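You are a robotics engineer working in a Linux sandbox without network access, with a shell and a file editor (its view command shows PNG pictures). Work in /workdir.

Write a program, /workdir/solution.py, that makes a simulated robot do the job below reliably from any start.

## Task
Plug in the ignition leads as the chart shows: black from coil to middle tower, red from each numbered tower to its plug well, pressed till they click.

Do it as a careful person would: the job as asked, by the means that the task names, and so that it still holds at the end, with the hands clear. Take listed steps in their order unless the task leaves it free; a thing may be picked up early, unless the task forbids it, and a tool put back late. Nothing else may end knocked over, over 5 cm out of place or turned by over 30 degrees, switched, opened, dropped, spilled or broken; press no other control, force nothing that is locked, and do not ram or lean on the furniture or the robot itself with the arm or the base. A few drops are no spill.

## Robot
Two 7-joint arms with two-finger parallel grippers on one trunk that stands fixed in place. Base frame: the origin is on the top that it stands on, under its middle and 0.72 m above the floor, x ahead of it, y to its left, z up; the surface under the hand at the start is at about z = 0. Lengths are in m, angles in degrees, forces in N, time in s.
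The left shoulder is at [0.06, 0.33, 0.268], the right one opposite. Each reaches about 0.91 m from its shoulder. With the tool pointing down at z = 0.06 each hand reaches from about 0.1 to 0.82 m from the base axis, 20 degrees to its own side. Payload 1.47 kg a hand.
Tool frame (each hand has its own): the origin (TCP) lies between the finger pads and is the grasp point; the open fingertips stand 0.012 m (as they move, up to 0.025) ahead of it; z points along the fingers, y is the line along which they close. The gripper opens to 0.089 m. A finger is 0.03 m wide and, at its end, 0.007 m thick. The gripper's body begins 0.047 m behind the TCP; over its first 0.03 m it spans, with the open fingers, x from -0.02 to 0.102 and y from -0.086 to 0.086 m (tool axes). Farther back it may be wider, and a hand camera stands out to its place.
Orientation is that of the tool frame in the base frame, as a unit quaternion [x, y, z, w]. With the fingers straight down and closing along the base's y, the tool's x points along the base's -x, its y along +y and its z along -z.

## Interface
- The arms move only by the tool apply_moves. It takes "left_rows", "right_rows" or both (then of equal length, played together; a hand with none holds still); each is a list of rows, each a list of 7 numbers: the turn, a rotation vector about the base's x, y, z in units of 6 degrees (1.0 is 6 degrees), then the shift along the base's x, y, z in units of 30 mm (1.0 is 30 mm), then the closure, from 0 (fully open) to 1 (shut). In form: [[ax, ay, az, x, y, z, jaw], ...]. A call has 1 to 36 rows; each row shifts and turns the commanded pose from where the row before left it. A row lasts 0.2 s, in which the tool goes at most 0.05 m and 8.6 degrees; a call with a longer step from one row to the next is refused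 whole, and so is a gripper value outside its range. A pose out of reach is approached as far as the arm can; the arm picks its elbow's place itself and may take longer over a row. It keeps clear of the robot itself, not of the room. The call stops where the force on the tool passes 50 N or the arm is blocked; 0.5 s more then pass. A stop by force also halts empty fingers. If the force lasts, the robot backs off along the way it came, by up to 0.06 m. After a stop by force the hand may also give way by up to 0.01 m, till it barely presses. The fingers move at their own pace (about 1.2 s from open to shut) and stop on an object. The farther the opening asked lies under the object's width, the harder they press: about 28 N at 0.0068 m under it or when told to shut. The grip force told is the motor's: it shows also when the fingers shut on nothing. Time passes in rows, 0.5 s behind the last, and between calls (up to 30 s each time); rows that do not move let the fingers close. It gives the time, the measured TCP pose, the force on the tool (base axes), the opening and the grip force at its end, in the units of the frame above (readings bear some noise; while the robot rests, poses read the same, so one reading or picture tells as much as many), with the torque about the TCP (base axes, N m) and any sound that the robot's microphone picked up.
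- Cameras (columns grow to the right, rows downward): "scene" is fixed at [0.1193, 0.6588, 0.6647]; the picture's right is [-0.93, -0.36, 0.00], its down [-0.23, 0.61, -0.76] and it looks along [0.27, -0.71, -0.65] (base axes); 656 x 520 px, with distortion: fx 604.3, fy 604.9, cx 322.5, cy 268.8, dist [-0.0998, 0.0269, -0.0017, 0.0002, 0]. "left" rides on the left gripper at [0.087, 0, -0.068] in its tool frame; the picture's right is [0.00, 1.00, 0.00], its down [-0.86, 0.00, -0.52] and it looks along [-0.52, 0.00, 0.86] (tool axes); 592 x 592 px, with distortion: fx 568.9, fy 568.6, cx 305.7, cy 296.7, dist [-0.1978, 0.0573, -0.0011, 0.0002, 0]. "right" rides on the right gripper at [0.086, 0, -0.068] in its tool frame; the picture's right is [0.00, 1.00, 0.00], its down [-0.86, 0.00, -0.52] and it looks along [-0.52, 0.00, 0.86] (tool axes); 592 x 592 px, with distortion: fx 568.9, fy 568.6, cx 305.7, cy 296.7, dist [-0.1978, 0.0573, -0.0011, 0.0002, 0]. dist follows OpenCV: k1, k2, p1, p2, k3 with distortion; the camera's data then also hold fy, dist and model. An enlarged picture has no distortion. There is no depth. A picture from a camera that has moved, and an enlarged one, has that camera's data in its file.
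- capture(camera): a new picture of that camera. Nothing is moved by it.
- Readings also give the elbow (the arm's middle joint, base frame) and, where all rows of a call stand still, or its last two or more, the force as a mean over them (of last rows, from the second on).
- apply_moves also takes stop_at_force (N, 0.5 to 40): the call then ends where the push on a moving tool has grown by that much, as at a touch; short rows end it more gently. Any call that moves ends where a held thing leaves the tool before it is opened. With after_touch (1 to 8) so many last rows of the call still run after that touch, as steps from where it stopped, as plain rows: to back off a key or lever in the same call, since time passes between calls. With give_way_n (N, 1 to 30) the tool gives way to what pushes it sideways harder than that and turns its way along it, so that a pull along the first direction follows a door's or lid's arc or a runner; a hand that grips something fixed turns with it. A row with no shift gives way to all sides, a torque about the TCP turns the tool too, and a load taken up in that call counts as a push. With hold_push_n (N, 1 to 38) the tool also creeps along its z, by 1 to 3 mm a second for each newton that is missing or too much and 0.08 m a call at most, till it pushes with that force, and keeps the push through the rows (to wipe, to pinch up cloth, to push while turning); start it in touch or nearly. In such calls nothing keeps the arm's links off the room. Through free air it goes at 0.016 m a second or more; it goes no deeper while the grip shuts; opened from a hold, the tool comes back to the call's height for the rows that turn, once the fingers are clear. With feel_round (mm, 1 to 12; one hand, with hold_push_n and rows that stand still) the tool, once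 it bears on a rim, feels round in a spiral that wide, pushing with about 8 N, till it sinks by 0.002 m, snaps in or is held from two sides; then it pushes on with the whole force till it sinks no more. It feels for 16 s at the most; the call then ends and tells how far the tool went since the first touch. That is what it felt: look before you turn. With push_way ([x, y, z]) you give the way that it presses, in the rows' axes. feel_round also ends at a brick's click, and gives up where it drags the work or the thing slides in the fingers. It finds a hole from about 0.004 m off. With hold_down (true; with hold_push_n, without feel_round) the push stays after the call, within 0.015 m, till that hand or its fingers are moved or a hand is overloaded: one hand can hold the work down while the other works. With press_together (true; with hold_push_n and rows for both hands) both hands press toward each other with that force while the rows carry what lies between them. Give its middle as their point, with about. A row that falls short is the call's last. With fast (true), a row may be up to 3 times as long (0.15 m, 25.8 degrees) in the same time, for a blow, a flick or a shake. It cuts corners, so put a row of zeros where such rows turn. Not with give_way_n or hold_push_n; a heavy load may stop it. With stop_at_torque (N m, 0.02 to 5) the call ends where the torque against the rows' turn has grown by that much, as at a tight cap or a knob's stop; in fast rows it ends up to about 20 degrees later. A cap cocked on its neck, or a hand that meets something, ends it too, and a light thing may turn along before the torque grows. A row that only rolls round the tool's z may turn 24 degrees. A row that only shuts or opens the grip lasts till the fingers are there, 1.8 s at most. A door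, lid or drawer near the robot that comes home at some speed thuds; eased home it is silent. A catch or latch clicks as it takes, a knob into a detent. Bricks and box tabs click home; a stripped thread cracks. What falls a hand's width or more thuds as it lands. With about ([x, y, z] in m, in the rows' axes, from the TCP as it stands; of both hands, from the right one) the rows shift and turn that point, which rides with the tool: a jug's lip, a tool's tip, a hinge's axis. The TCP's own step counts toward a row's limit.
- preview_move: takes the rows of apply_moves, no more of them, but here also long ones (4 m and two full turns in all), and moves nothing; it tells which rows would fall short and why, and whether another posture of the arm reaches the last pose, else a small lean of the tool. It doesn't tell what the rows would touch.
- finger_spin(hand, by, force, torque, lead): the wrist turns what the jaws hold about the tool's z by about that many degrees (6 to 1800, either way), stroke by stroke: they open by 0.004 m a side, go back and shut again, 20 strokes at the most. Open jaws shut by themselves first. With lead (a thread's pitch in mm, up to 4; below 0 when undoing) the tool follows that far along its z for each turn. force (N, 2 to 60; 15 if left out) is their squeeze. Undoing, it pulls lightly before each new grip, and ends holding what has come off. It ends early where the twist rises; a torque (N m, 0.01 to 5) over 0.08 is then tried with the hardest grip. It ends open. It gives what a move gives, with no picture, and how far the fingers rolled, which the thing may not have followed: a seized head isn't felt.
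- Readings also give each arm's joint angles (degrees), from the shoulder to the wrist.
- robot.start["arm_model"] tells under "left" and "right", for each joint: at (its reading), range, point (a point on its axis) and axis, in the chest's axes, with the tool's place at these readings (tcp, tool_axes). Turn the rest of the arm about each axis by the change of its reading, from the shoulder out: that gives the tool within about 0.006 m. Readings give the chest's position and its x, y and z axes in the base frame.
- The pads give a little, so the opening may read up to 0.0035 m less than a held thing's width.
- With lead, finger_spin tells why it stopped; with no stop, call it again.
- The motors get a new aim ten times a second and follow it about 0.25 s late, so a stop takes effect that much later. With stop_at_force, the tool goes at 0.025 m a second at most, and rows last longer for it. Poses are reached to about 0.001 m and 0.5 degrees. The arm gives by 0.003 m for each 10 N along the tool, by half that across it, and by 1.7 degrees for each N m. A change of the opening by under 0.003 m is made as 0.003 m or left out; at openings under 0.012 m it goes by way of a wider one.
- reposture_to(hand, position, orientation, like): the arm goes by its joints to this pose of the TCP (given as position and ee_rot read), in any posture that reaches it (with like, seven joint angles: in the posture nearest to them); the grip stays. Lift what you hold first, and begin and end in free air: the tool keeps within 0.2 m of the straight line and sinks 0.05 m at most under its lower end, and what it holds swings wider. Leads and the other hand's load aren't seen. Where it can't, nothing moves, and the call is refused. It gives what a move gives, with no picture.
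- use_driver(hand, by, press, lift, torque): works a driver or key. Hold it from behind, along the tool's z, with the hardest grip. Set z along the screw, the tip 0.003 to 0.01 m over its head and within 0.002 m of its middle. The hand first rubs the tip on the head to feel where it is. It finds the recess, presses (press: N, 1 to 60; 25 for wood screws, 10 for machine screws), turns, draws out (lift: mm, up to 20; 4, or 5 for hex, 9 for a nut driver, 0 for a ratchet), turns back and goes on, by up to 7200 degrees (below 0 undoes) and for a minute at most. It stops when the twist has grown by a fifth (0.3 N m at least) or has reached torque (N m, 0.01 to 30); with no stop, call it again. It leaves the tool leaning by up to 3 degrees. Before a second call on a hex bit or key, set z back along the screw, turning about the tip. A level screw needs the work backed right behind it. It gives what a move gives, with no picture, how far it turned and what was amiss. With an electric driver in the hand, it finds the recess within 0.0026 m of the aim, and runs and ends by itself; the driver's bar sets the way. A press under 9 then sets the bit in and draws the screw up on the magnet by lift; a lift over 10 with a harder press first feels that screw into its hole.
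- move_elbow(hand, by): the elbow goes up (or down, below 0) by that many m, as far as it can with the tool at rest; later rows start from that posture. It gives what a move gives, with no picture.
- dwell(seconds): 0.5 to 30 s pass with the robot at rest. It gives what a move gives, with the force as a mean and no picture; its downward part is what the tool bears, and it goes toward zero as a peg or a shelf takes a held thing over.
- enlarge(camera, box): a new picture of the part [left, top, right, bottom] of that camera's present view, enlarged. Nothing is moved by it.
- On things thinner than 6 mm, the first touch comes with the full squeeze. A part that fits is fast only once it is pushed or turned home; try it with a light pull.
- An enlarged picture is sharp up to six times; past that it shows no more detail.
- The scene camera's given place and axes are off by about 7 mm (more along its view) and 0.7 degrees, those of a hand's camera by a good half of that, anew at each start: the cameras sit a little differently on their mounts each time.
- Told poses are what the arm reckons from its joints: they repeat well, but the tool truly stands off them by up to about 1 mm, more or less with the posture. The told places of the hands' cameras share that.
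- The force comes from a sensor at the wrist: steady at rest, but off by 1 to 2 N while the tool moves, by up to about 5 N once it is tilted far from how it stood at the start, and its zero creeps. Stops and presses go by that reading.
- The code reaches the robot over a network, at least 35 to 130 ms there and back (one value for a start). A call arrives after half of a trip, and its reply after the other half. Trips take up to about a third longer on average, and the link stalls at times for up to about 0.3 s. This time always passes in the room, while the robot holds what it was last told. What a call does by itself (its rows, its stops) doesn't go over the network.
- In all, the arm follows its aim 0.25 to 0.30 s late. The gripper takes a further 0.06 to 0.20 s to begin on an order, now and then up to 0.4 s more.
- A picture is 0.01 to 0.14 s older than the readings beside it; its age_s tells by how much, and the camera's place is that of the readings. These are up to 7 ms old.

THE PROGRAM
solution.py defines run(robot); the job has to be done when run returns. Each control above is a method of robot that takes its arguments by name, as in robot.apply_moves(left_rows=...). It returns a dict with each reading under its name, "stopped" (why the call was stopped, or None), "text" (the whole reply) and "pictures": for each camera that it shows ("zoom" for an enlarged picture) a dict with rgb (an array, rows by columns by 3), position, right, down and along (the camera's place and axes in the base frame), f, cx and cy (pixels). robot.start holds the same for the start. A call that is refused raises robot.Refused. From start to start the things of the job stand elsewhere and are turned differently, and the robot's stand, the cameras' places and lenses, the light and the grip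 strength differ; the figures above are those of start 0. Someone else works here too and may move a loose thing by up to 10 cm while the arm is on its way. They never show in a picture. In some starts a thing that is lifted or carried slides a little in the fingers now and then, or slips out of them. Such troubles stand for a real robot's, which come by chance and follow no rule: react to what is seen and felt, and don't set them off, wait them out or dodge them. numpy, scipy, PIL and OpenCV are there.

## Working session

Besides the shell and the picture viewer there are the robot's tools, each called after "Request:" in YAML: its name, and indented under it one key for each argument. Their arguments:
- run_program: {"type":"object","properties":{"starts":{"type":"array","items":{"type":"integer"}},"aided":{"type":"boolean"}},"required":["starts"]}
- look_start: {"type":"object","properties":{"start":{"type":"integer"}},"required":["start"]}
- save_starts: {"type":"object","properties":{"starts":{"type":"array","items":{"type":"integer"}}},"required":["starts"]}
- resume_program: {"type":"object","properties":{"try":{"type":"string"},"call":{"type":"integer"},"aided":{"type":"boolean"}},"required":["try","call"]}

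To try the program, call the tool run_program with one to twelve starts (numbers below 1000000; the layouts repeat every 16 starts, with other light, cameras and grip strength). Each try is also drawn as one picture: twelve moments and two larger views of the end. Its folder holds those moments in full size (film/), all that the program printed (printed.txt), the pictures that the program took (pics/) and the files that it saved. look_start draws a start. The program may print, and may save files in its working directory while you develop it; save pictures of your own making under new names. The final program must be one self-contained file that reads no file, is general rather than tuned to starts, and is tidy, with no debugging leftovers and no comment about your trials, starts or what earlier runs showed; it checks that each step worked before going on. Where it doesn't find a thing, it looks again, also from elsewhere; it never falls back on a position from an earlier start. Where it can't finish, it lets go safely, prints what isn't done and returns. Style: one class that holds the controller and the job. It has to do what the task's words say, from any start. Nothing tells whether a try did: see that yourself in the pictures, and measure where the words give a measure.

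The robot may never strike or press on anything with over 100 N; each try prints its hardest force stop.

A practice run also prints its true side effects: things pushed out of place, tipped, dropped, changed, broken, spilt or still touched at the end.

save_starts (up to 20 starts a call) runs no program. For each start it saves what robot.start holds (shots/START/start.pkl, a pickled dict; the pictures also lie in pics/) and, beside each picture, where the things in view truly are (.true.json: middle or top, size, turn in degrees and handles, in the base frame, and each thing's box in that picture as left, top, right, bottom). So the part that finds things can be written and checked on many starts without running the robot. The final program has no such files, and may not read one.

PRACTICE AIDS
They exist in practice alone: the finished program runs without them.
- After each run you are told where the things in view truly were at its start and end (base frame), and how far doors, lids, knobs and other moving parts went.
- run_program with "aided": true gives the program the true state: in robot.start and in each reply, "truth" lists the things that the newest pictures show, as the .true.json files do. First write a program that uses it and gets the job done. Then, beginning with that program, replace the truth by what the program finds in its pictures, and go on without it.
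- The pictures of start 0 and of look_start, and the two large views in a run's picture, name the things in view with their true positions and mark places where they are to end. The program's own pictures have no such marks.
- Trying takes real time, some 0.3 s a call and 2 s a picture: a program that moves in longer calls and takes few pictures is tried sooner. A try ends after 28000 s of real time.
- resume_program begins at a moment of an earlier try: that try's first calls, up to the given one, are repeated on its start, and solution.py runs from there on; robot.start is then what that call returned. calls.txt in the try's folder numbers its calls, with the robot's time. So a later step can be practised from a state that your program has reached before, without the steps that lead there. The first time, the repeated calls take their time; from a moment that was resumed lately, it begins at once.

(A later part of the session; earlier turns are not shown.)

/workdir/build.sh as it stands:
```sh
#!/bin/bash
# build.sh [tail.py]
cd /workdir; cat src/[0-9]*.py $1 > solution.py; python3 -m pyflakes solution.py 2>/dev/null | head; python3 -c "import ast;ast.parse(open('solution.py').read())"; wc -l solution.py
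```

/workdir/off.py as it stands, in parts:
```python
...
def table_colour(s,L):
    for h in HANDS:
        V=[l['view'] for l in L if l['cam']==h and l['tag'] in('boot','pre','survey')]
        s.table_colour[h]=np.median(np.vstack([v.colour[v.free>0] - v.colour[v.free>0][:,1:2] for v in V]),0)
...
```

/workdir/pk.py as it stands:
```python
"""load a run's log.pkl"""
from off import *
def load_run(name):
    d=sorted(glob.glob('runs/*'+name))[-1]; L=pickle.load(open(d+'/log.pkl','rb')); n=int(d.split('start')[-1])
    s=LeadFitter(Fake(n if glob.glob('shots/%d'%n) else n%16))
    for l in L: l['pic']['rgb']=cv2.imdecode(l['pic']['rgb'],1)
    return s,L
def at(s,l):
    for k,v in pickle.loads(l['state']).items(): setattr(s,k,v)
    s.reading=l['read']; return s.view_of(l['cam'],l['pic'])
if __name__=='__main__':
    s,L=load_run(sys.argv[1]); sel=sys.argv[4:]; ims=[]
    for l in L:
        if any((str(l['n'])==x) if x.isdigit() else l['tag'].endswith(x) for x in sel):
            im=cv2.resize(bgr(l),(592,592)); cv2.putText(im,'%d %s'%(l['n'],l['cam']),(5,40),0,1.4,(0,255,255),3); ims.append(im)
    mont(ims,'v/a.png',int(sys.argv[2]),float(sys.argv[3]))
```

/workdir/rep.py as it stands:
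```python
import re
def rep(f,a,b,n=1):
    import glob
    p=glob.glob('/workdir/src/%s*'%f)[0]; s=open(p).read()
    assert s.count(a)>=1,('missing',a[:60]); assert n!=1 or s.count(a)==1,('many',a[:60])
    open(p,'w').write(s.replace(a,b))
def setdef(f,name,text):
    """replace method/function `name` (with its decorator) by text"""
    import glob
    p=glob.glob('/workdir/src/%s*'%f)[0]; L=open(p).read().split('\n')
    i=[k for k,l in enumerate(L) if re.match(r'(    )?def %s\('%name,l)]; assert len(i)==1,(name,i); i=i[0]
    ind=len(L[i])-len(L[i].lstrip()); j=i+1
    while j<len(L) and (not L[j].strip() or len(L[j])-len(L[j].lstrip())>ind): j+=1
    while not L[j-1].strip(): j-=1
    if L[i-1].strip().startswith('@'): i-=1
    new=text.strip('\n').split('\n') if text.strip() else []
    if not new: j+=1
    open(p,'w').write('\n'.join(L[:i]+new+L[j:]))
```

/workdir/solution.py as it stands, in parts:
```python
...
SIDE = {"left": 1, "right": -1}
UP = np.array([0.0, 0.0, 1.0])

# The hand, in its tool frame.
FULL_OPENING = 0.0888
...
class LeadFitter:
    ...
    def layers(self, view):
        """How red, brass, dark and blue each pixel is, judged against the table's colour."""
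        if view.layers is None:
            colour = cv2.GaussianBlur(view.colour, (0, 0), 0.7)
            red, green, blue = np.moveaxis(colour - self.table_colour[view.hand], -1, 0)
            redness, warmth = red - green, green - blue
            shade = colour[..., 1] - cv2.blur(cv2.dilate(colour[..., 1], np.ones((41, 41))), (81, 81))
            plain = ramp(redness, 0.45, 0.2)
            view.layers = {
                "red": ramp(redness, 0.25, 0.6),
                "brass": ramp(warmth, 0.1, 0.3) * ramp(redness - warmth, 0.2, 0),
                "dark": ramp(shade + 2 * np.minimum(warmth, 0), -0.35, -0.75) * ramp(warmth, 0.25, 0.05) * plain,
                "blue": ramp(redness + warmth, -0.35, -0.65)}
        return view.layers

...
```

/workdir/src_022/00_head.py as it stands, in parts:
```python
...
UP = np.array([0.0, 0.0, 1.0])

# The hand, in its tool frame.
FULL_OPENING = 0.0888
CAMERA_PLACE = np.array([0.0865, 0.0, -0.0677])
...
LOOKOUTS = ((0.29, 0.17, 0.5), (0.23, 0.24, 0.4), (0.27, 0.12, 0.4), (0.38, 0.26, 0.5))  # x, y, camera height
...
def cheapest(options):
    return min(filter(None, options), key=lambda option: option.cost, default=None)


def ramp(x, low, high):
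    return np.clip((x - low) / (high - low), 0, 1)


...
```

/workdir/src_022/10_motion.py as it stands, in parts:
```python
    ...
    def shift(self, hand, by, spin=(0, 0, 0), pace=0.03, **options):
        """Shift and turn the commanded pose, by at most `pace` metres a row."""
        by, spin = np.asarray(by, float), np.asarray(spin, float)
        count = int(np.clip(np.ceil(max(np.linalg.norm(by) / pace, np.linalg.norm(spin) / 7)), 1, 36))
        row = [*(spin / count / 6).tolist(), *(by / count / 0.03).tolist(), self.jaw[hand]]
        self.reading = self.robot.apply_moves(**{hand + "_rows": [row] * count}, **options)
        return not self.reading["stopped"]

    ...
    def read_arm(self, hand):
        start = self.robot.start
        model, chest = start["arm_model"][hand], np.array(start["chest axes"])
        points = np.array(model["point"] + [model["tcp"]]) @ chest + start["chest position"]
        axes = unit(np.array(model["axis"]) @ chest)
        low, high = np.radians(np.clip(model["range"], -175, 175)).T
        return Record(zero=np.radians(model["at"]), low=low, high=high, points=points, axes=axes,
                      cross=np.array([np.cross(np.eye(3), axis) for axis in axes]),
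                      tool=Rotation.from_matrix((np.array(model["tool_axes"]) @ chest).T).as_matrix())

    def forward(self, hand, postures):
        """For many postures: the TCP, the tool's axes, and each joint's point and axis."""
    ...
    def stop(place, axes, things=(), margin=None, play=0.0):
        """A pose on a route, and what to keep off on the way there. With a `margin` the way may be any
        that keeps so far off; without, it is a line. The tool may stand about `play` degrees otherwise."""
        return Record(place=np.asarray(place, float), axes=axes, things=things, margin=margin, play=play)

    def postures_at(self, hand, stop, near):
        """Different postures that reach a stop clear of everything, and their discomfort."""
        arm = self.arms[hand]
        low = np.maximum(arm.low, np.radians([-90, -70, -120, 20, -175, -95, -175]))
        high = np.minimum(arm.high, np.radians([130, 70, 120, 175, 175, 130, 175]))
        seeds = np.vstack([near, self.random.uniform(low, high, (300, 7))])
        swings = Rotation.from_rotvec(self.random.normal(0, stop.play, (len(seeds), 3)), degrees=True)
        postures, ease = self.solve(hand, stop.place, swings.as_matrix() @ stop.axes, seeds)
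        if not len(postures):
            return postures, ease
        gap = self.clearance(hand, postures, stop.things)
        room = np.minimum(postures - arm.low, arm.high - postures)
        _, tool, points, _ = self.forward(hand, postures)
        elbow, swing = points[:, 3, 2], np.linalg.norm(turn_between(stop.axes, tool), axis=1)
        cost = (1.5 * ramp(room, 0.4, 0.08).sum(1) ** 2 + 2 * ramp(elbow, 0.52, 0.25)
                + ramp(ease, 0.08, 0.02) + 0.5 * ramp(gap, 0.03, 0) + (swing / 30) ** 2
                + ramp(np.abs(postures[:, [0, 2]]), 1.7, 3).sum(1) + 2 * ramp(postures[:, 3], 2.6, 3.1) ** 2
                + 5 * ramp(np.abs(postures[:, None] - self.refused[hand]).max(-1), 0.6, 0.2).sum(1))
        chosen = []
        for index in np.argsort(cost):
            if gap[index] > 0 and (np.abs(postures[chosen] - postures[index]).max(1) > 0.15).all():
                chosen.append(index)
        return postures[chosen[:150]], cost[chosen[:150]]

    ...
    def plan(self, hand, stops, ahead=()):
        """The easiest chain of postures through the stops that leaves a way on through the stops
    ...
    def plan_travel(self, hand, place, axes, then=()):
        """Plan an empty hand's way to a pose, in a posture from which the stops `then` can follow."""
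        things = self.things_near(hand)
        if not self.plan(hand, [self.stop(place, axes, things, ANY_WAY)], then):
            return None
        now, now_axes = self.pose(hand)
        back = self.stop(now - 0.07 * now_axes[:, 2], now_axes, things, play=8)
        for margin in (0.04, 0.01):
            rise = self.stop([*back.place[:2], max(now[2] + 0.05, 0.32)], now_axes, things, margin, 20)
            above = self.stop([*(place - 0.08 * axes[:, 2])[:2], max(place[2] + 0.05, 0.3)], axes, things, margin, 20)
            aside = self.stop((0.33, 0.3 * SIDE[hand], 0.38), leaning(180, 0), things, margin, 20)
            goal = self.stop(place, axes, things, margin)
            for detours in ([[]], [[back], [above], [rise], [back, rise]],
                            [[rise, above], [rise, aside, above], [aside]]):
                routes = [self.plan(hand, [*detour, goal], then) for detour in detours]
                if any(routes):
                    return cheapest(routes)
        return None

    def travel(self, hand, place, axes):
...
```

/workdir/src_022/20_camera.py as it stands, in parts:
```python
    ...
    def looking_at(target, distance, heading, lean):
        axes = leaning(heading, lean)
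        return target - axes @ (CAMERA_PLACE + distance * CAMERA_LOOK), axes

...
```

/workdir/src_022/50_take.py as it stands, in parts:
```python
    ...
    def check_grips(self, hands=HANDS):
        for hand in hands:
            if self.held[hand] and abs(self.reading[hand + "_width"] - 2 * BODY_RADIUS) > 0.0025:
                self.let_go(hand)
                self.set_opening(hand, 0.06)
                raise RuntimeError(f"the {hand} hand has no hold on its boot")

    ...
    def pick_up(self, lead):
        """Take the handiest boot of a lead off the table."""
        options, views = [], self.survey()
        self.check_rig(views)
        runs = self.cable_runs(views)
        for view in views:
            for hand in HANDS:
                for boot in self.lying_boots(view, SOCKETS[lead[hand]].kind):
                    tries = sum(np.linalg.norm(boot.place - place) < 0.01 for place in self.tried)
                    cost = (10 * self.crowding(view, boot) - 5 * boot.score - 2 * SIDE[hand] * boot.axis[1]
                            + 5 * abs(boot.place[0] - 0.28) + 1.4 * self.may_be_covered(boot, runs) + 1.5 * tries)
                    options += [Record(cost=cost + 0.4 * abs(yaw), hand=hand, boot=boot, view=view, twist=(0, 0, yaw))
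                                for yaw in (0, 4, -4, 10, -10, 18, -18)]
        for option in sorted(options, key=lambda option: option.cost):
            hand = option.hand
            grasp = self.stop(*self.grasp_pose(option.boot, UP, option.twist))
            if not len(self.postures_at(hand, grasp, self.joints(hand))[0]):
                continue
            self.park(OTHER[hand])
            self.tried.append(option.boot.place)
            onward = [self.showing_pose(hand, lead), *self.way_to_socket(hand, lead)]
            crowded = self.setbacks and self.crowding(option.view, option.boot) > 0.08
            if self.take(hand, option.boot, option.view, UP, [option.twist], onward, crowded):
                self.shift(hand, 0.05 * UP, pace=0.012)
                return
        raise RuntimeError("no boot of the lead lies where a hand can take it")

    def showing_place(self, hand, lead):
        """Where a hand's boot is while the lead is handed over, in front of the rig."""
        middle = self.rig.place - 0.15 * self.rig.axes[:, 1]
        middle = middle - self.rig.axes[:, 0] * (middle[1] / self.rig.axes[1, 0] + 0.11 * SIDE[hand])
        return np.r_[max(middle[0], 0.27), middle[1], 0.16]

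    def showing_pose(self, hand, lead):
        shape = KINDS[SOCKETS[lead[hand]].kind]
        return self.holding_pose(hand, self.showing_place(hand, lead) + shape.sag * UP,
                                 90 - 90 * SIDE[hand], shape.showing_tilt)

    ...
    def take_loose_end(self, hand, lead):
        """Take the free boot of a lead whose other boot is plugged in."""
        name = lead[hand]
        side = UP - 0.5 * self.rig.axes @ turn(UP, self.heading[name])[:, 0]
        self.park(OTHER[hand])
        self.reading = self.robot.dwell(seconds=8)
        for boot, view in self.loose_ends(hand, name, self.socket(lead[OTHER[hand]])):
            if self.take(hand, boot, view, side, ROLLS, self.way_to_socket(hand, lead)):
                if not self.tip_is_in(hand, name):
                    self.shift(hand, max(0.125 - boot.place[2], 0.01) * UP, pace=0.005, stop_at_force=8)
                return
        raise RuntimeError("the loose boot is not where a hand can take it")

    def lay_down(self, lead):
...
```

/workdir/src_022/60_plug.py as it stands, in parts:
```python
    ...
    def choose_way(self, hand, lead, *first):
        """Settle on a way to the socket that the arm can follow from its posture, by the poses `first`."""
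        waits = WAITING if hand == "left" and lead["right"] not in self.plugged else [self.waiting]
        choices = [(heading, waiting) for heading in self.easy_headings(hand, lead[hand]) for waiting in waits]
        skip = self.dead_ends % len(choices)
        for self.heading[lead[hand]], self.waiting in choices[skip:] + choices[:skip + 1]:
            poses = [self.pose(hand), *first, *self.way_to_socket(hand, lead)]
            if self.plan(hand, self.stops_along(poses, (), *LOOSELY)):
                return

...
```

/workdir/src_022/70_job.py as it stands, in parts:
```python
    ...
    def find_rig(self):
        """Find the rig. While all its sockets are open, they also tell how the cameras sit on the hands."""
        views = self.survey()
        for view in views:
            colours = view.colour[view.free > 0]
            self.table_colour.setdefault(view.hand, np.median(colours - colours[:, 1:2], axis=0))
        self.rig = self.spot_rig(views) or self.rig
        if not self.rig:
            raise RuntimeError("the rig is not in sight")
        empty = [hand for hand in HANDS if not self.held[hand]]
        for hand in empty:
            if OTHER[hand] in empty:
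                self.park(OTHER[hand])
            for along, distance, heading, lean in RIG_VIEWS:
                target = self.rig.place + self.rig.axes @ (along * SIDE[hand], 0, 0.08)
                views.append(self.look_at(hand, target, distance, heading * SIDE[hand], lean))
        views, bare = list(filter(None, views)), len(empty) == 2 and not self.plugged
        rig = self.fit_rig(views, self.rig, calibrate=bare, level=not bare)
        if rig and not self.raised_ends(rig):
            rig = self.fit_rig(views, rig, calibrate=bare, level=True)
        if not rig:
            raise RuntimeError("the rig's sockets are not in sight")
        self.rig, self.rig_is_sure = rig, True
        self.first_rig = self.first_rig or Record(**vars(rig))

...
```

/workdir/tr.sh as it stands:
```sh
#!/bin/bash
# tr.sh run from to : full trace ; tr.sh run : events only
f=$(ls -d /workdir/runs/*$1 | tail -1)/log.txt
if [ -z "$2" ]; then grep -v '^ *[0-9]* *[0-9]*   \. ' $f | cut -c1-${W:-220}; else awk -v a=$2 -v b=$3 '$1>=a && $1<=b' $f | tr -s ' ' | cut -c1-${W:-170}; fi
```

View /workdir/runs/022_start200/film.png

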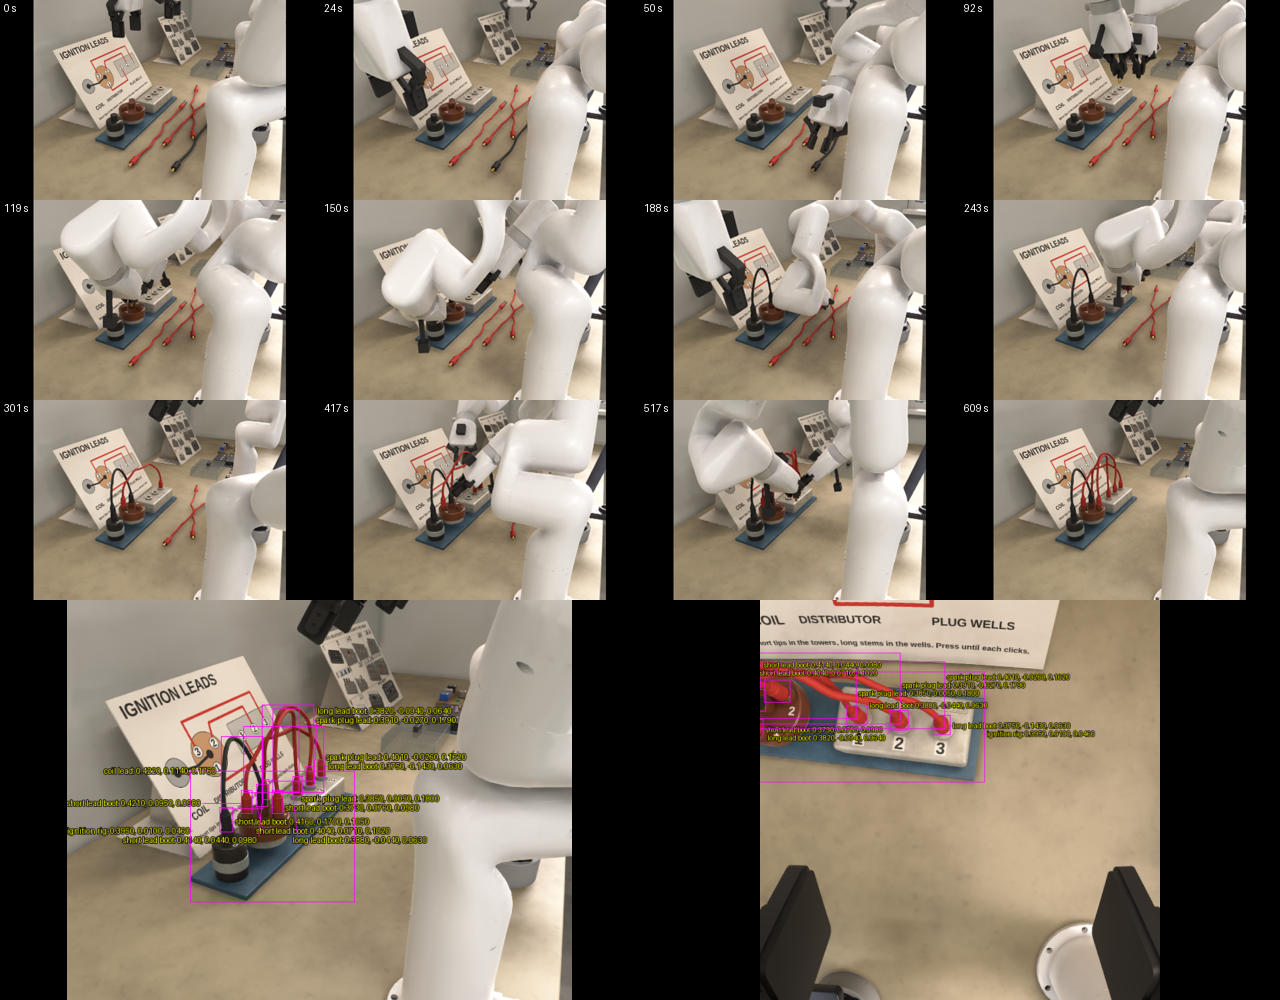

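```bash
cd /workdir && ./tr.sh 022_start207 268 288 | cut -c1-230; echo; ./tr.sh 022_start211 182 200 | cut -c1-230
```

```text
268 482 . apply right [253. -65.5 56.1] F [0.4 0.5 0.5] w 88.9/29.6 [ 2 56 70 115 -46 102 -158] ['take']
269 482 fit 1 long [247.4 -93.8 8.4] [-20.1 -98. -0.1] 0.75 
269 482 fit 1 long [247.4 -93.8 8.2] [-20. -98. -0.1] 0.75 
269 482 fit 1 long [247.4 -93.8 8.5] [-20.1 -98. 0. ] 0.76 
270 484 . apply right [254. -63.4 29.2] F [0.8 0.2 0.6] w 88.9/29.6 [ 4 58 67 114 -48 100 -157] ['take']
271 485 . apply right [254.2 -63.4 29. ] F [0.6 0.3 0.4] w 88.9/16.8 [ 4 58 67 114 -48 100 -158] ['take']
271 485 < take True
272 487 . apply right [253.7 -63.3 73.6] F [ 0.5 -0.1 0.3] w 88.9/0.0 [ 2 54 71 114 -44 104 -159] ['pick_up']
272 487 NOTE right ['pick_up'] ['stopped in row 5 (right hand): the held thing left the tool; the commanded pose is now the measured one']
272 487 > take_hanging left
273 490 . repos right [259.4 -80.4 171.4] F [0.4 0.1 0.6] w 88.9/0.0 [ -22 78 109 126 -56 118 -155] ['carry']
274 491 . apply right [259.1 -80.6 171.3] F [0.1 0.5 0.4] w 88.9/21.8 [ -22 78 109 126 -55 118 -155] ['let_go']
275 493 . apply right [261.7 -79. 220.3] F [ 0.3 -0.2 -0.1] w 88.9/21.8 [ -21 74 114 120 -50 122 -156] ['let_go']
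276 494 . apply right [261.7 -79. 220.2] F [0.2 0.2 0.1] w 88.9/60.1 [ -21 74 114 120 -50 122 -156] ['carry']
276 494 TROUBLE the right hand has no hold on its boot take_hanging/carry
276 494 > pick_up
277 496 . repos right [ 270.2 -243. 212.6] F [0.6 0.4 0.5] w 88.9/60.1 [ -47 31 90 124 -22 116 -103] ['park']
278 498 . repos right [ 264.2 -338.8 231.3] F [0.5 0.1 1.2] w 88.9/60.1 [-76 -14 68 128 7 110 -53] ['park']
279 500 . repos right [ 300.3 -450.5 300.3] F [0.3 0.1 0.2] w 88.9/60.1 [-96 -53 41 132 32 102 4] ['park']
280 503 . repos left [470.2 159.3 511.5] F [0.4 0.1 0.1] w 88.9/60.1 [ 38 -44 -9 142 74 7 -21] ['survey']
281 505 . repos left [191.2 240.5 297.7] F [ 0.2 0.4 -0.1] w 88.9/60.1 [ 76 -49 6 150 153 -75 -94] ['survey']
283 508 . repos left [468.3 159.1 512.5] F [ 0.4 -0.6 -0.2] w 88.9/60.1 [ 39 -45 -9 142 73 6 -20] ['park']
284 510 . repos left [299.1 450.9 299.4] F [ 0.5 -0.5 -0.3] w 88.9/60.1 [ 2 -40 -25 135 -8 88 54] ['park']
284 510 REFUSED reposture_to right [-134. -109. -19. 148. 21. 159. -106.] it found no way there; nothing moved pick_up/survey
284 510 REFUSED reposture_to right [-76. -5. 84. 140. 8. 113. 43.] it found no way there; nothing moved pick_up/survey
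284 510 REFUSED reposture_to right [-148. -104. -18. 147. 6. 163. -134.] it found no way there; nothing moved pick_up/survey
284 510 REFUSED reposture_to right [-149. -104. -18. 147. 5. 163. -136.] it found no way there; nothing moved pick_up/survey
285 513 . repos right [ 185.4 -371.1 349.9] F [ 0.4 -0.4 0.6] w 88.9/60.1 [-106 -81 11 141 28 127 -42] ['survey']
285 513 REFUSED reposture_to right [-128. -111. -18. 149. 25. 157. -97.] it found no way there; nothing moved pick_up/survey
285 513 REFUSED reposture_to right [-128. -111. -18. 149. 25. 157. -97.] it found no way there; nothing moved pick_up/survey
285 513 REFUSED reposture_to right [-147. -105. -19. 147. 7. 162. -132.] it found no way there; nothing moved pick_up/survey
285 513 REFUSED reposture_to right [-150. -104. -18. 147. 4. 163. -138.] it found no way there; nothing moved pick_up/survey
285 513 spot_rig off None
285 513 lying_boots [('short', [329, 290, 8], 0.73)]
285 513 lying_boots []
286 516 . repos right [ 300.4 -449.7 299.8] F [ 0.2 -0.2 0.2] w 88.9/60.1 [-89 -49 38 133 29 99 8] ['park']
286 516 > take left
287 518 . apply left [300.3 450.1 300.5] F [ 0.1 -0.4 -0.3] w 29.3/60.1 [ 2 -40 -25 135 -7 88 54] ['take']
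288 522 . repos left [322.2 258.9 78. ] F [-0.3 0.2 0. ] w 29.3/60.1 [ 34 -1 10 153 -43 64 153] ['approach']
288 522 < approach (0, 0, 0)

182 312 . apply right [ 184. -138.3 28.6] F [0. 0.7 0.2] w 88.4/28.9 [112 20 -42 141 0 67 161] ['take']
183 313 . apply right [ 183.9 -138.1 28.5] F [0. 0.7 0.2] w 88.4/16.8 [112 21 -42 141 1 67 160] ['take']
183 313 < take True
184 315 . apply right [ 184.3 -138.7 68.9] F [0.1 0.6 0.3] w 88.4/0.0 [114 12 -45 141 -5 74 164] ['pick_up']
184 315 NOTE right ['pick_up'] ['stopped in row 5 (right hand): the held thing left the tool; the commanded pose is now the measured one']
184 315 > take_hanging left
185 318 . repos right [ 213.4 -131.4 167.4] F [-0.4 0.2 0.6] w 88.4/0.0 [ 70 -26 -17 149 -7 73 150] ['carry']
186 319 . apply right [ 213.4 -131.5 167.3] F [-0.5 0.1 0.2] w 88.4/22.0 [ 70 -26 -17 149 -7 73 150] ['let_go']
187 321 . apply right [ 222.1 -138. 216. ] F [0. 0.1 0.4] w 88.4/22.0 [ 69 -30 -16 144 -7 82 149] ['let_go']
188 322 . apply right [ 222.2 -138.1 215.8] F [-0.3 0.1 0.1] w 88.4/60.1 [ 69 -29 -16 144 -7 82 149] ['carry']
188 322 TROUBLE the right hand has no hold on its boot take_hanging/carry
188 322 > pick_up
189 325 . repos right [ 317.1 -274.7 260.3] F [-0.6 0.1 0. ] w 88.4/60.1 [ 35 -35 -20 139 -7 85 101] ['park']
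190 326 . repos right [ 299.6 -449.6 299.8] F [-0.3 -0.1 0.3] w 88.4/60.1 [ 8 -42 -29 135 -10 89 57] ['park']
191 329 . repos left [466. 151.4 512.2] F [ 0.1 0.1 -0.3] w 88.4/60.1 [ 42 -45 -11 142 72 6 -18] ['survey']
192 331 . repos left [191.3 239.8 297.4] F [0.4 0.2 0. ] w 88.4/60.1 [ 78 -49 5 150 152 -76 -92] ['survey']
194 334 . repos left [464. 149.3 515.2] F [-0.1 0.1 0. ] w 88.4/60.1 [ 43 -45 -11 142 71 6 -17] ['park']
195 337 . repos left [300.6 449.6 300. ] F [0.2 0.1 0. ] w 88.4/60.1 [ 8 -42 -28 135 -10 88 57] ['park']
196 339 . repos right [ 463.4 -147.9 514.9] F [ 0.2 0.5 -0.3] w 88.4/60.1 [ 43 -45 -12 142 71 7 -17] ['survey']
197 342 . repos right [ 191.4 -239.6 297. ] F [0.1 0.1 0.1] w 88.4/60.1 [ 79 -49 5 150 152 -76 -91] ['survey']
198 343 . apply right [ 191.5 -239.5 297.3] F [0. 0.3 0.1] w 88.4/88.8 [ 79 -49 5 150 152 -76 -91] ['survey']
199 343 spot_rig off 1.8
199 343 lying_boots [('short', [218, 222, 9], 0.75), ('short', [328, 201, 9], 0.74)]
199 343 lying_boots []
199 343 lying_boots []
199 343 lying_boots [('long', [306, -190, 8], 0.74), ('long', [182, -169, 9], 0.74)]
200 347 . repos right [ 465.8 -150.3 511.8] F [ 0.2 0.5 -0.1] w 88.4/88.8 [ 42 -45 -11 142 72 6 -19] ['park']
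```

```bash
cd /workdir && ./tr.sh 022_start210 198 236 | cut -c1-300 | grep -v ' fit '
```

```text
199 348 . apply left [271. 127.3 197.9] F [ 0. 0.3 -0.1] w 39.4/16.7 [ -3 -14 18 142 -141 -52 -101] ['take']
200 350 . apply left [271.1 127.4 197.9] F [ 0.3 0.4 -0.2] w 16.7/16.7 [ -3 -14 18 142 -141 -52 -101] ['take']
200 350 < take True
200 350 > plug right
201 354 . repos left [280.4 76.9 181.8] F [0. 0.7 0. ] w 16.7/16.7 [ -10 -14 25 150 -119 -45 -114] ['carry']
202 356 . repos right [ 282. -123.1 326.8] F [-0.1 -0.4 0.3] w 16.7/16.7 [ -2 -52 20 142 36 82 126] ['carry']
203 358 . repos right [ 293.8 -129.9 288.2] F [-0.2 -0.9 0.9] w 16.7/16.7 [ 2 -51 12 153 44 73 116] ['carry']
204 359 . repos right [ 306. -137.4 248.9] F [ 0.2 -0.4 0.8] w 16.7/16.7 [ 3 -70 30 167 50 55 130] ['carry']
205 361 . repos left [289.4 26.2 166. ] F [-0.2 0.7 -0.1] w 16.7/16.7 [ 16 -8 4 160 -88 -36 -138] ['carry']
205 361 REFUSED reposture_to right [ -7. -46. 83. 170. 109. 4. 143.] it found no way there; nothing moved plug/bring_to_socket/carry
206 366 . apply right [ 323.3 -147.1 194.5] F [ 0.2 -0.3 1.1] w 16.7/16.7 [ 25 -59 25 181 28 19 171] ['carry']
206 366 NOTE right ['carry'] ["right hand out of reach, approached as far as the arm can: row 7 (row 7: the arm would meet the robot's body; short by 0.01 m and 3.0 degre
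206 366 REFUSED reposture_to right [ -7. -44. 82. 169. 111. 3. 140.] it found no way there; nothing moved plug/bring_to_socket/carry
207 367 . apply right [ 323.4 -147. 194.8] F [-0.2 -0.2 1.2] w 16.7/16.7 [ 25 -59 25 181 27 19 171] ['carry']
207 367 NOTE right ['carry'] ["right hand out of reach, approached as far as the arm can: row 1 (row 1: the arm would meet the robot's body; short by 0.01 m and 3.0 degre
208 369 . repos right [ 330.1 -150.6 173.3] F [ 0. -0.3 0.7] w 16.7/16.7 [ -9 -66 57 167 60 47 164] ['carry']
208 369 REFUSED reposture_to right [-17. -61. 53. 170. 79. 53. 135.] it found no way there; nothing moved plug/bring_to_socket/carry
209 370 . apply right [ 336.5 -155.7 152.6] F [-0.1 -0.5 0.7] w 16.7/16.7 [ -8 -52 45 170 73 42 138] ['carry']
210 372 . repos right [ 338.3 -156.8 145.9] F [ 0.4 -0.6 0.6] w 16.7/16.7 [ 0 -38 36 165 41 37 147] ['carry']
211 374 . repos right [ 340.9 -158.4 138.7] F [-0.4 -0.4 1.3] w 16.7/16.7 [ 1 -31 15 168 73 44 93] ['carry']
211 374 REFUSED reposture_to right [ -7. -47. 83. 170. 108. 5. 144.] it found no way there; nothing moved plug/bring_to_socket/carry
212 376 . apply right [ 343. -157.9 132.1] F [0.2 0.2 0.6] w 16.7/16.7 [-10 -35 74 160 143 -6 95] ['carry']
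213 379 . apply right [ 381.7 -152.1 130.6] F [-0.4 0.4 0.6] w 16.7/16.7 [-25 -35 80 156 141 0 93] ['bring_to_socket']
213 379 > aim right well 2
215 379 held [0.6, 0.68, 0.59] 
216 380 . apply right [ 382.3 -152.6 129.9] F [0. 0.1 0.9] w 16.7/16.7 [-26 -43 84 158 147 4 93] ['aim']
216 380 aim grip [-0.4 -0.9 1.6] piv 4.2 rig [402.5 -42.8 -0. ] -90.3 []
217 382 . apply right [ 381.5 -152. 116.1] F [-2.1 0.1 6.2] w 16.7/16.7 [-29 -46 89 158 151 8 93] ['enter']
217 382 < enter None
217 382 > press_home right well 2
218 384 . apply right [ 381. -152.3 109.3] F [0. 0.5 0.8] w 16.7/16.7 [-30 -47 91 158 152 9 93] ['press']
219 386 . apply right [ 380.6 -152. 106.8] F [-1.5 -0.2 7.9] w 16.7/16.7 [-30 -48 92 158 153 9 93] ['press']
220 387 . apply right [ 380.7 -152.4 101.4] F [-0.8 0.4 6.3] w 16.7/16.7 [-32 -49 94 158 154 10 93] ['press']
221 389 . apply right [ 380.8 -152.2 99.6] F [-2.2 -0.2 15.6] w 16.7/16.7 [-32 -50 94 158 155 11 93] ['press']
222 390 . apply right [ 380.9 -152.2 98.8] F [-2.1 -0.8 20.1] w 16.7/16.7 [-32 -50 94 158 155 11 93] ['press']
223 392 . apply right [ 380.7 -152.2 93.7] F [-0.1 0.4 17. ] w 16.7/16.7 [-33 -50 96 159 156 12 93] ['press']
224 393 . apply right [ 381.3 -152.2 91. ] F [-0.1 0.7 17. ] w 16.7/16.7 [-34 -50 96 158 156 12 93] ['press']
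225 394 . apply right [ 381.4 -152.2 88. ] F [-0.1 0.9 17.9] w 16.7/16.7 [-34 -50 98 158 157 12 93] ['press']
225 394 NOTE right ['press'] ['heard: snap']
226 396 . apply right [ 381.4 -152.2 88.1] F [2. 1.1 6.7] w 16.7/16.7 [-34 -50 97 158 156 12 93] ['press']
227 397 . apply right [ 381.3 -152.3 88.1] F [3. 1.5 1.8] w 16.7/16.7 [-34 -50 97 158 156 12 92] ['press']
227 397 < press True
227 397 < press_home True
228 398 . apply right [ 380.3 -152.7 88.4] F [0.3 0.6 0.8] w 16.7/21.8 [-34 -50 97 158 156 12 93] ['let_go']
229 400 . apply right [ 355.5 -156.6 97.8] F [0.4 0.4 0.8] w 16.7/21.8 [-25 -48 93 161 157 7 94] ['let_go']
229 400 NOTE right ['let_go'] ["right hand out of reach, approached as far as the arm can: row 4 (row 4: the arm would meet the robot's body; short by 0.01 m and 0.0 degr
229 400 > plug left
230 402 . repos right [ 303.2 -165.4 143.7] F [0.4 0.5 0.1] w 16.7/21.8 [-17 -33 83 149 162 -29 81] ['park']
231 404 . repos right [ 303.1 -165.8 320.3] F [0.4 0.3 0.2] w 16.7/21.8 [ 14 -34 42 134 157 -53 65] ['park']
232 406 . repos right [ 534.5 -211.1 493.6] F [0. 0.3 1.7] w 16.7/21.8 [ -6 -35 18 135 81 17 52] ['park']
233 409 . repos right [ 300.7 -449.9 300. ] F [ 0.4 -0.1 0.2] w 16.7/21.8 [-29 -35 -2 135 5 88 39] ['park']
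234 412 . repos left [316.7 2.6 157.7] F [ 0. 0.4 -0.3] w 16.7/21.8 [ 29 -18 24 157 -55 12 -133] ['carry']
235 414 . repos left [344.5 -21.7 149.5] F [ 0. 0.1 -0.1] w 16.7/21.8 [ 43 -4 17 141 -51 38 -73] ['carry']
236 415 . repos left [371.8 -44.5 141.5] F [ 0.1 0.1 -0.5] w 16.7/21.8 [ 58 20 11 113 -48 73 -46] ['carry']
```

```bash
cd /workdir && cat > t_ref2.py <<'E'
import glob,re,numpy as np
np.set_printoptions(linewidth=200,suppress=True)
A=[];R=[]
for f in sorted(glob.glob('runs/0[12]*/log.txt')):
    if f[5:8]<'015': continue
    for l in open(f):
        if 'REFUSED reposture' in l:
            q=[float(x) for x in re.search(r'\[(.*?)\]',l)[1].split()]; R.append((q,f[5:-8],l.split()[-1].split('/')[-1],l.split()[4]))
        elif '. repos' in l:
            A.append([float(x) for x in re.findall(r'\[(.*?)\]',l)[2].split()])
A=np.array(A); Q=np.array([r[0] for r in R]); print(len(A),len(Q))
for j in range(7):
    e=np.arange(-180,200,15); print(j,' '.join('%d:%d/%d'%(a,r,n) for a,r,n in zip(e,np.histogram(Q[:,j],e)[0],np.histogram(A[:,j],e)[0]) if r+n))
e=np.arange(156,184,2); print(' '.join('%d:%d/%d'%(a,r,n) for a,r,n in zip(e,np.histogram(Q[:,3],e)[0],np.histogram(A[:,3],e)[0]) if r+n))
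import collections
print(collections.Counter((r[2],r[3]) for r in R)); print(collections.Counter(r[1] for r in R).most_common(12))
E
python3 t_ref2.py; grep -c "out of reach" runs/02[012]*/log.txt | grep -v ':0'
```

```text
10253 152
0 -165:1/0 -150:6/5 -135:5/4 -120:0/58 -105:1/44 -90:3/94 -75:0/144 -60:0/188 -45:5/409 -30:12/687 -15:29/1069 0:31/1827 15:12/1185 30:13/1340 45:12/1165 60:12/1044 75:9/516 90:0/281 105:1/117 120:0/52 135:0/20 150:0/2 165:0/2
1 -120:6/0 -105:6/15 -90:2/33 -75:7/634 -60:25/1172 -45:36/3659 -30:15/2373 -15:9/933 0:17/610 15:11/385 30:1/239 45:11/101 60:2/52 75:2/38 90:2/9
2 -150:0/4 -135:0/15 -120:0/18 -105:0/6 -90:0/37 -75:2/161 -60:0/302 -45:3/428 -30:13/1502 -15:6/1717 0:13/2580 15:23/1160 30:6/813 45:29/518 60:14/323 75:19/259 90:20/134 105:0/106 120:0/56 135:1/84 150:1/30 165:2/0
3 15:0/1 30:4/4 45:0/13 60:2/40 75:11/113 90:1/285 105:4/793 120:8/1707 135:35/4903 150:35/2196 165:52/198
4 -180:0/30 -165:0/166 -150:5/321 -135:0/227 -120:2/103 -105:5/48 -90:1/86 -75:5/199 -60:7/230 -45:2/297 -30:2/1200 -15:1/1828 0:8/1053 15:6/635 30:0/492 45:7/403 60:9/607 75:20/366 90:15/184 105:12/152 120:21/159 135:5/461 150:13/972 165:6/34
5 -105:0/10 -90:9/637 -75:1/459 -60:12/537 -45:14/434 -30:6/288 -15:17/329 0:33/593 15:18/363 30:11/821 45:4/769 60:2/1092 75:4/3420 90:1/363 105:4/85 120:2/46 135:2/7 150:12/0
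6 -180:0/17 -165:6/109 -150:4/178 -135:4/204 -120:3/373 -105:7/354 -90:4/214 -75:3/170 -60:8/283 -45:3/294 -30:3/491 -15:3/345 0:7/238 15:0/250 30:1/635 45:2/1719 60:4/1018 75:7/567 90:14/727 105:22/621 120:14/688 135:26/413 150:7/319 165:0/26
156:4/308 158:1/252 160:10/211 162:6/152 164:6/100 166:11/67 168:21/50 170:9/35 172:4/5 174:1/2 176:3/0
Counter({('carry', 'left'): 65, ('carry', 'right'): 39, ('survey', 'right'): 13, ('watch', 'right'): 10, ('approach', 'left'): 9, ('park', 'left'): 6, ('ease_rig_off', 'left'): 6, ('survey', 'left'): 2, ('approach', 'right'): 1, ('look_at', 'right'): 1})
[('015_start30', 11), ('015_start25', 10), ('019_start6', 9), ('022_start207', 9), ('020_start23', 6), ('021_start113', 6), ('015_start18', 5), ('020_start16', 5), ('021_start112', 5), ('015_start32', 4), ('019_start1', 4), ('021_start100', 4)]
runs/020_start16/log.txt:4
runs/020_start23/log.txt:3
runs/021_start103/log.txt:2
runs/021_start112/log.txt:4
runs/022_start210/log.txt:3
```

```bash
cd /workdir && python3 - <<'E'
from rep import *
rep('00','''# The hand, in its tool frame.
''','''MOST_BEND = np.array([[175], [175], [175], [175], [175], [140], [175]])  # degrees, for each joint

# The hand, in its tool frame.
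''')
rep('10','np.clip(model["range"], -175, 175)','np.clip(model["range"], -MOST_BEND, MOST_BEND)')
rep('10','''    def postures_at(self, hand, stop, near):
''','''    def likeness_to_refused(self, hand, postures):
        return ramp(np.abs(postures[..., None, :] - self.refused[hand]).max(-1), 0.6, 0.2).sum(-1)

    def postures_at(self, hand, stop, near):
''')
rep('10','+ 5 * ramp(np.abs(postures[:, None] - self.refused[hand]).max(-1), 0.6, 0.2).sum(1))','+ 5 * self.likeness_to_refused(hand, postures))')
rep('10','''        back = self.stop(now - 0.07 * now_axes[:, 2], now_axes, things, play=8)
''','''        back = self.stop(now - 0.07 * now_axes[:, 2], now_axes, things, play=8)
        best = None
''')
rep('10','''                routes = [self.plan(hand, [*detour, goal], then) for detour in detours]
                if any(routes):
                    return cheapest(routes)
        return None
''','''                best = cheapest([best, *(self.plan(hand, [*detour, goal], then) for detour in detours)])
                if best and not self.likeness_to_refused(hand, best.legs[-1][1]):
                    return best
        return best
''')
rep('50','''                self.shift(hand, 0.05 * UP, pace=0.012)
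                return
''','''                self.shift(hand, 0.05 * UP, pace=0.012)
                self.check_grips()
                return
''')
rep('50','''pace=0.005, stop_at_force=8)
                return
''','''pace=0.005, stop_at_force=8)
                    self.check_grips()
                return
''')
E
./build.sh; cat > t_207.py <<'E'
from pk import *
s,L=load_run('022_start207'); l=[l for l in L if l['n']==282][0]; at(s,l); s.first_rig=s.rig
def setq(h,q):
    (p,),(R,)=s.forward(h,np.radians(q))[:2]; s.reading.update({h+'_position':p,h+'_ee_rot':Rotation.from_matrix(R).as_quat(),h+'_joint angles':q})
setq('left',[2,-40,-25,135,-8,88,54]); setq('right',[-96,-53,41,132,32,102,4])
x,y,h=LOOKOUTS[1]; pose=s.looking_at(np.array([x,-y,0]),h,180,-31)
for i in range(3):
    t=time.time(); r=s.plan_travel('right',*pose); print(time.time()-t,r.cost,[np.degrees(q).round() for _,q in r.legs]); s.refused['right']=np.vstack([s.refused['right'],r.legs[-1][1]])
E
python3 t_207.py
```

```text
1392 solution.py
0.4427645206451416 2.234951840015847 [array([-84., -45.,  34., 121.,  20., 101.,  19.]), array([ 71., -49.,   8., 149., 155., -74., -98.])]
0.478679895401001 3.518881470268989 [array([-50., -32.,  20., 123.,   1.,  96.,  39.]), array([ -34.,  -79.,   17.,  151., -150.,  -79.,  155.])]
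0.7782599925994873 3.5372006473668933 [array([-45., -40.,  21., 123.,  30., 106., -16.]), array([105., -50.,  -6., 152., 145., -85., -73.])]
```

```bash
cd /workdir && python3 - <<'E'
from rep import *
rep('70','''        for view in views:
            colours = view.colour[view.free > 0]
            self.table_colour.setdefault(view.hand, np.median(colours - colours[:, 1:2], axis=0))
''','')
rep('20','''        """How red, brass, dark and blue each pixel is, judged against the table's colour."""
''','''        """How red, brass, dark and blue each pixel is, judged against the table in that camera's first view."""
        if view.hand not in self.table_colour:
            colours = view.colour[view.free > 0]
            self.table_colour[view.hand] = np.median(colours - colours[:, 1:2], axis=0)
''')
rep('60','''        for self.heading[lead[hand]], self.waiting in choices[skip:] + choices[:skip + 1]:
''','''        for heading, waiting in choices[skip:] + choices[:skip + 1]:
            self.heading[lead[hand]], self.waiting = heading, waiting
''')
rep('00','''MOST_BEND = np.array([[175], [175], [175], [175], [175], [140], [175]])  # degrees, for each joint

''','')
rep('00','''UP = np.array([0.0, 0.0, 1.0])
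''','''UP = np.array([0.0, 0.0, 1.0])
MOST_BEND = np.array([175, 175, 175, 175, 175, 140, 175])  # degrees, for each joint
''')
rep('10','np.radians(np.clip(model["range"], -MOST_BEND, MOST_BEND)).T','np.radians(np.clip(np.transpose(model["range"]), -MOST_BEND, MOST_BEND))')
s=open('src/60_plug.py').read().rstrip('\n')+'\n\n'; open('src/60_plug.py','w').write(s)
s=open('src/70_job.py').read().lstrip('\n'); open('src/70_job.py','w').write(s)
E
./build.sh; python3 t_207.py; awk 'length>120' solution.py; grep -nE 'truth|open\(|pickle|print\(|TODO|start [0-9]|layout|trial run' solution.py; awk 'p==""&&$0==""{print NR}{p=$0}' solution.py | tr '\n' ' '
python3 - <<'E'
import ast,re
src=open('/workdir/solution.py').read(); t=ast.parse(src)
names=[n.name for n in ast.walk(t) if isinstance(n,ast.FunctionDef)]+[x.id for n in t.body if isinstance(n,ast.Assign) for g in n.targets for x in ast.walk(g) if isinstance(x,ast.Name)]
print('\nunused:',[n for n in names if len(re.findall(r'\b%s\b'%n,src))<2])
print('attrs once:',[a for a in set(re.findall(r'self\.(\w+)',src)) if len(re.findall(r'\b%s\b'%a,src))<2])
for f in ast.walk(t):
    if isinstance(f,ast.FunctionDef):
        st={x.id for x in ast.walk(f) if isinstance(x,ast.Name) and isinstance(x.ctx,ast.Store)}|{a.arg for a in f.args.args}; ld={x.id for x in ast.walk(f) if isinstance(x,ast.Name) and isinstance(x.ctx,ast.Load)}
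        if st-ld-{'_'}: print(f.name,st-ld-{'_'})
E
tail -25 solution.py
```

```text
1391 solution.py
0.4376664161682129 2.234951840015847 [array([-84., -45.,  34., 121.,  20., 101.,  19.]), array([ 71., -49.,   8., 149., 155., -74., -98.])]
0.4647543430328369 3.518881470268989 [array([-50., -32.,  20., 123.,   1.,  96.,  39.]), array([ -34.,  -79.,   17.,  151., -150.,  -79.,  155.])]
0.7699644565582275 3.5372006473668933 [array([-45., -40.,  21., 123.,  30., 106., -16.]), array([105., -50.,  -6., 152., 145., -85., -73.])]
1365:            print(f"Setback: {trouble}.")
1385:                print("All leads are plugged in.")
1387:        print("Not plugged in:", ", ".join(name for name in SOCKETS if name not in self.plugged))
85 90 94 99 104 109 113 118 123 131 142 146 150 158 1389 
unused: ['__init__']
attrs once: []
showing_place {'lead'}
    def fit_lead(self, lead):
        """Work on a lead till both its boots are home, or else put it down; tells whether they are."""
        self.setbacks, self.dead_ends, self.waiting = 0, 0, WAITING[0]
        while not self.plugged.issuperset(lead.values()) and self.setbacks < MOST_SETBACKS:
            self.attempt(self.next_step, lead)
        self.attempt(self.lay_down, lead)
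        for hand in HANDS[::-1]:
            if self.held[hand]:
                self.let_go(hand)
            self.attempt(self.park, hand)
        return self.plugged.issuperset(lead.values())

    def run(self):
        for _ in range(2):
            if all(self.fit_lead(lead) for lead in LEADS):
                self.setbacks = 0
                self.attempt(self.check_sockets)
            if len(self.plugged) == len(SOCKETS):
                print("All leads are plugged in.")
                return
        print("Not plugged in:", ", ".join(name for name in SOCKETS if name not in self.plugged))


def run(robot):
    LeadFitter(robot).run()
```

```bash
cd /workdir && sed -i 's/def showing_place(self, hand, lead)/def showing_place(self, hand)/; s/self.showing_place(hand, lead)/self.showing_place(hand)/g' src/50_take.py && grep -n showing_place src/*.py && ./build.sh && python3 -c "
import solution" && rm -rf __pycache__ && cp -r src src_023 && md5sum solution.py
```

```text
src/50_take.py:194:    def showing_place(self, hand):
src/50_take.py:202:        return self.holding_pose(hand, self.showing_place(hand) + shape.sag * UP,
src/50_take.py:214:        boot = Record(place=self.showing_place(hand), axis=-UP)
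src/50_take.py:292:                lower = self.showing_place(hand) + (0, 0.11 * SIDE[hand], -0.095)
1391 solution.py
a5f8a98195edc5bd7bd3b15269aa7d0f  solution.py
```

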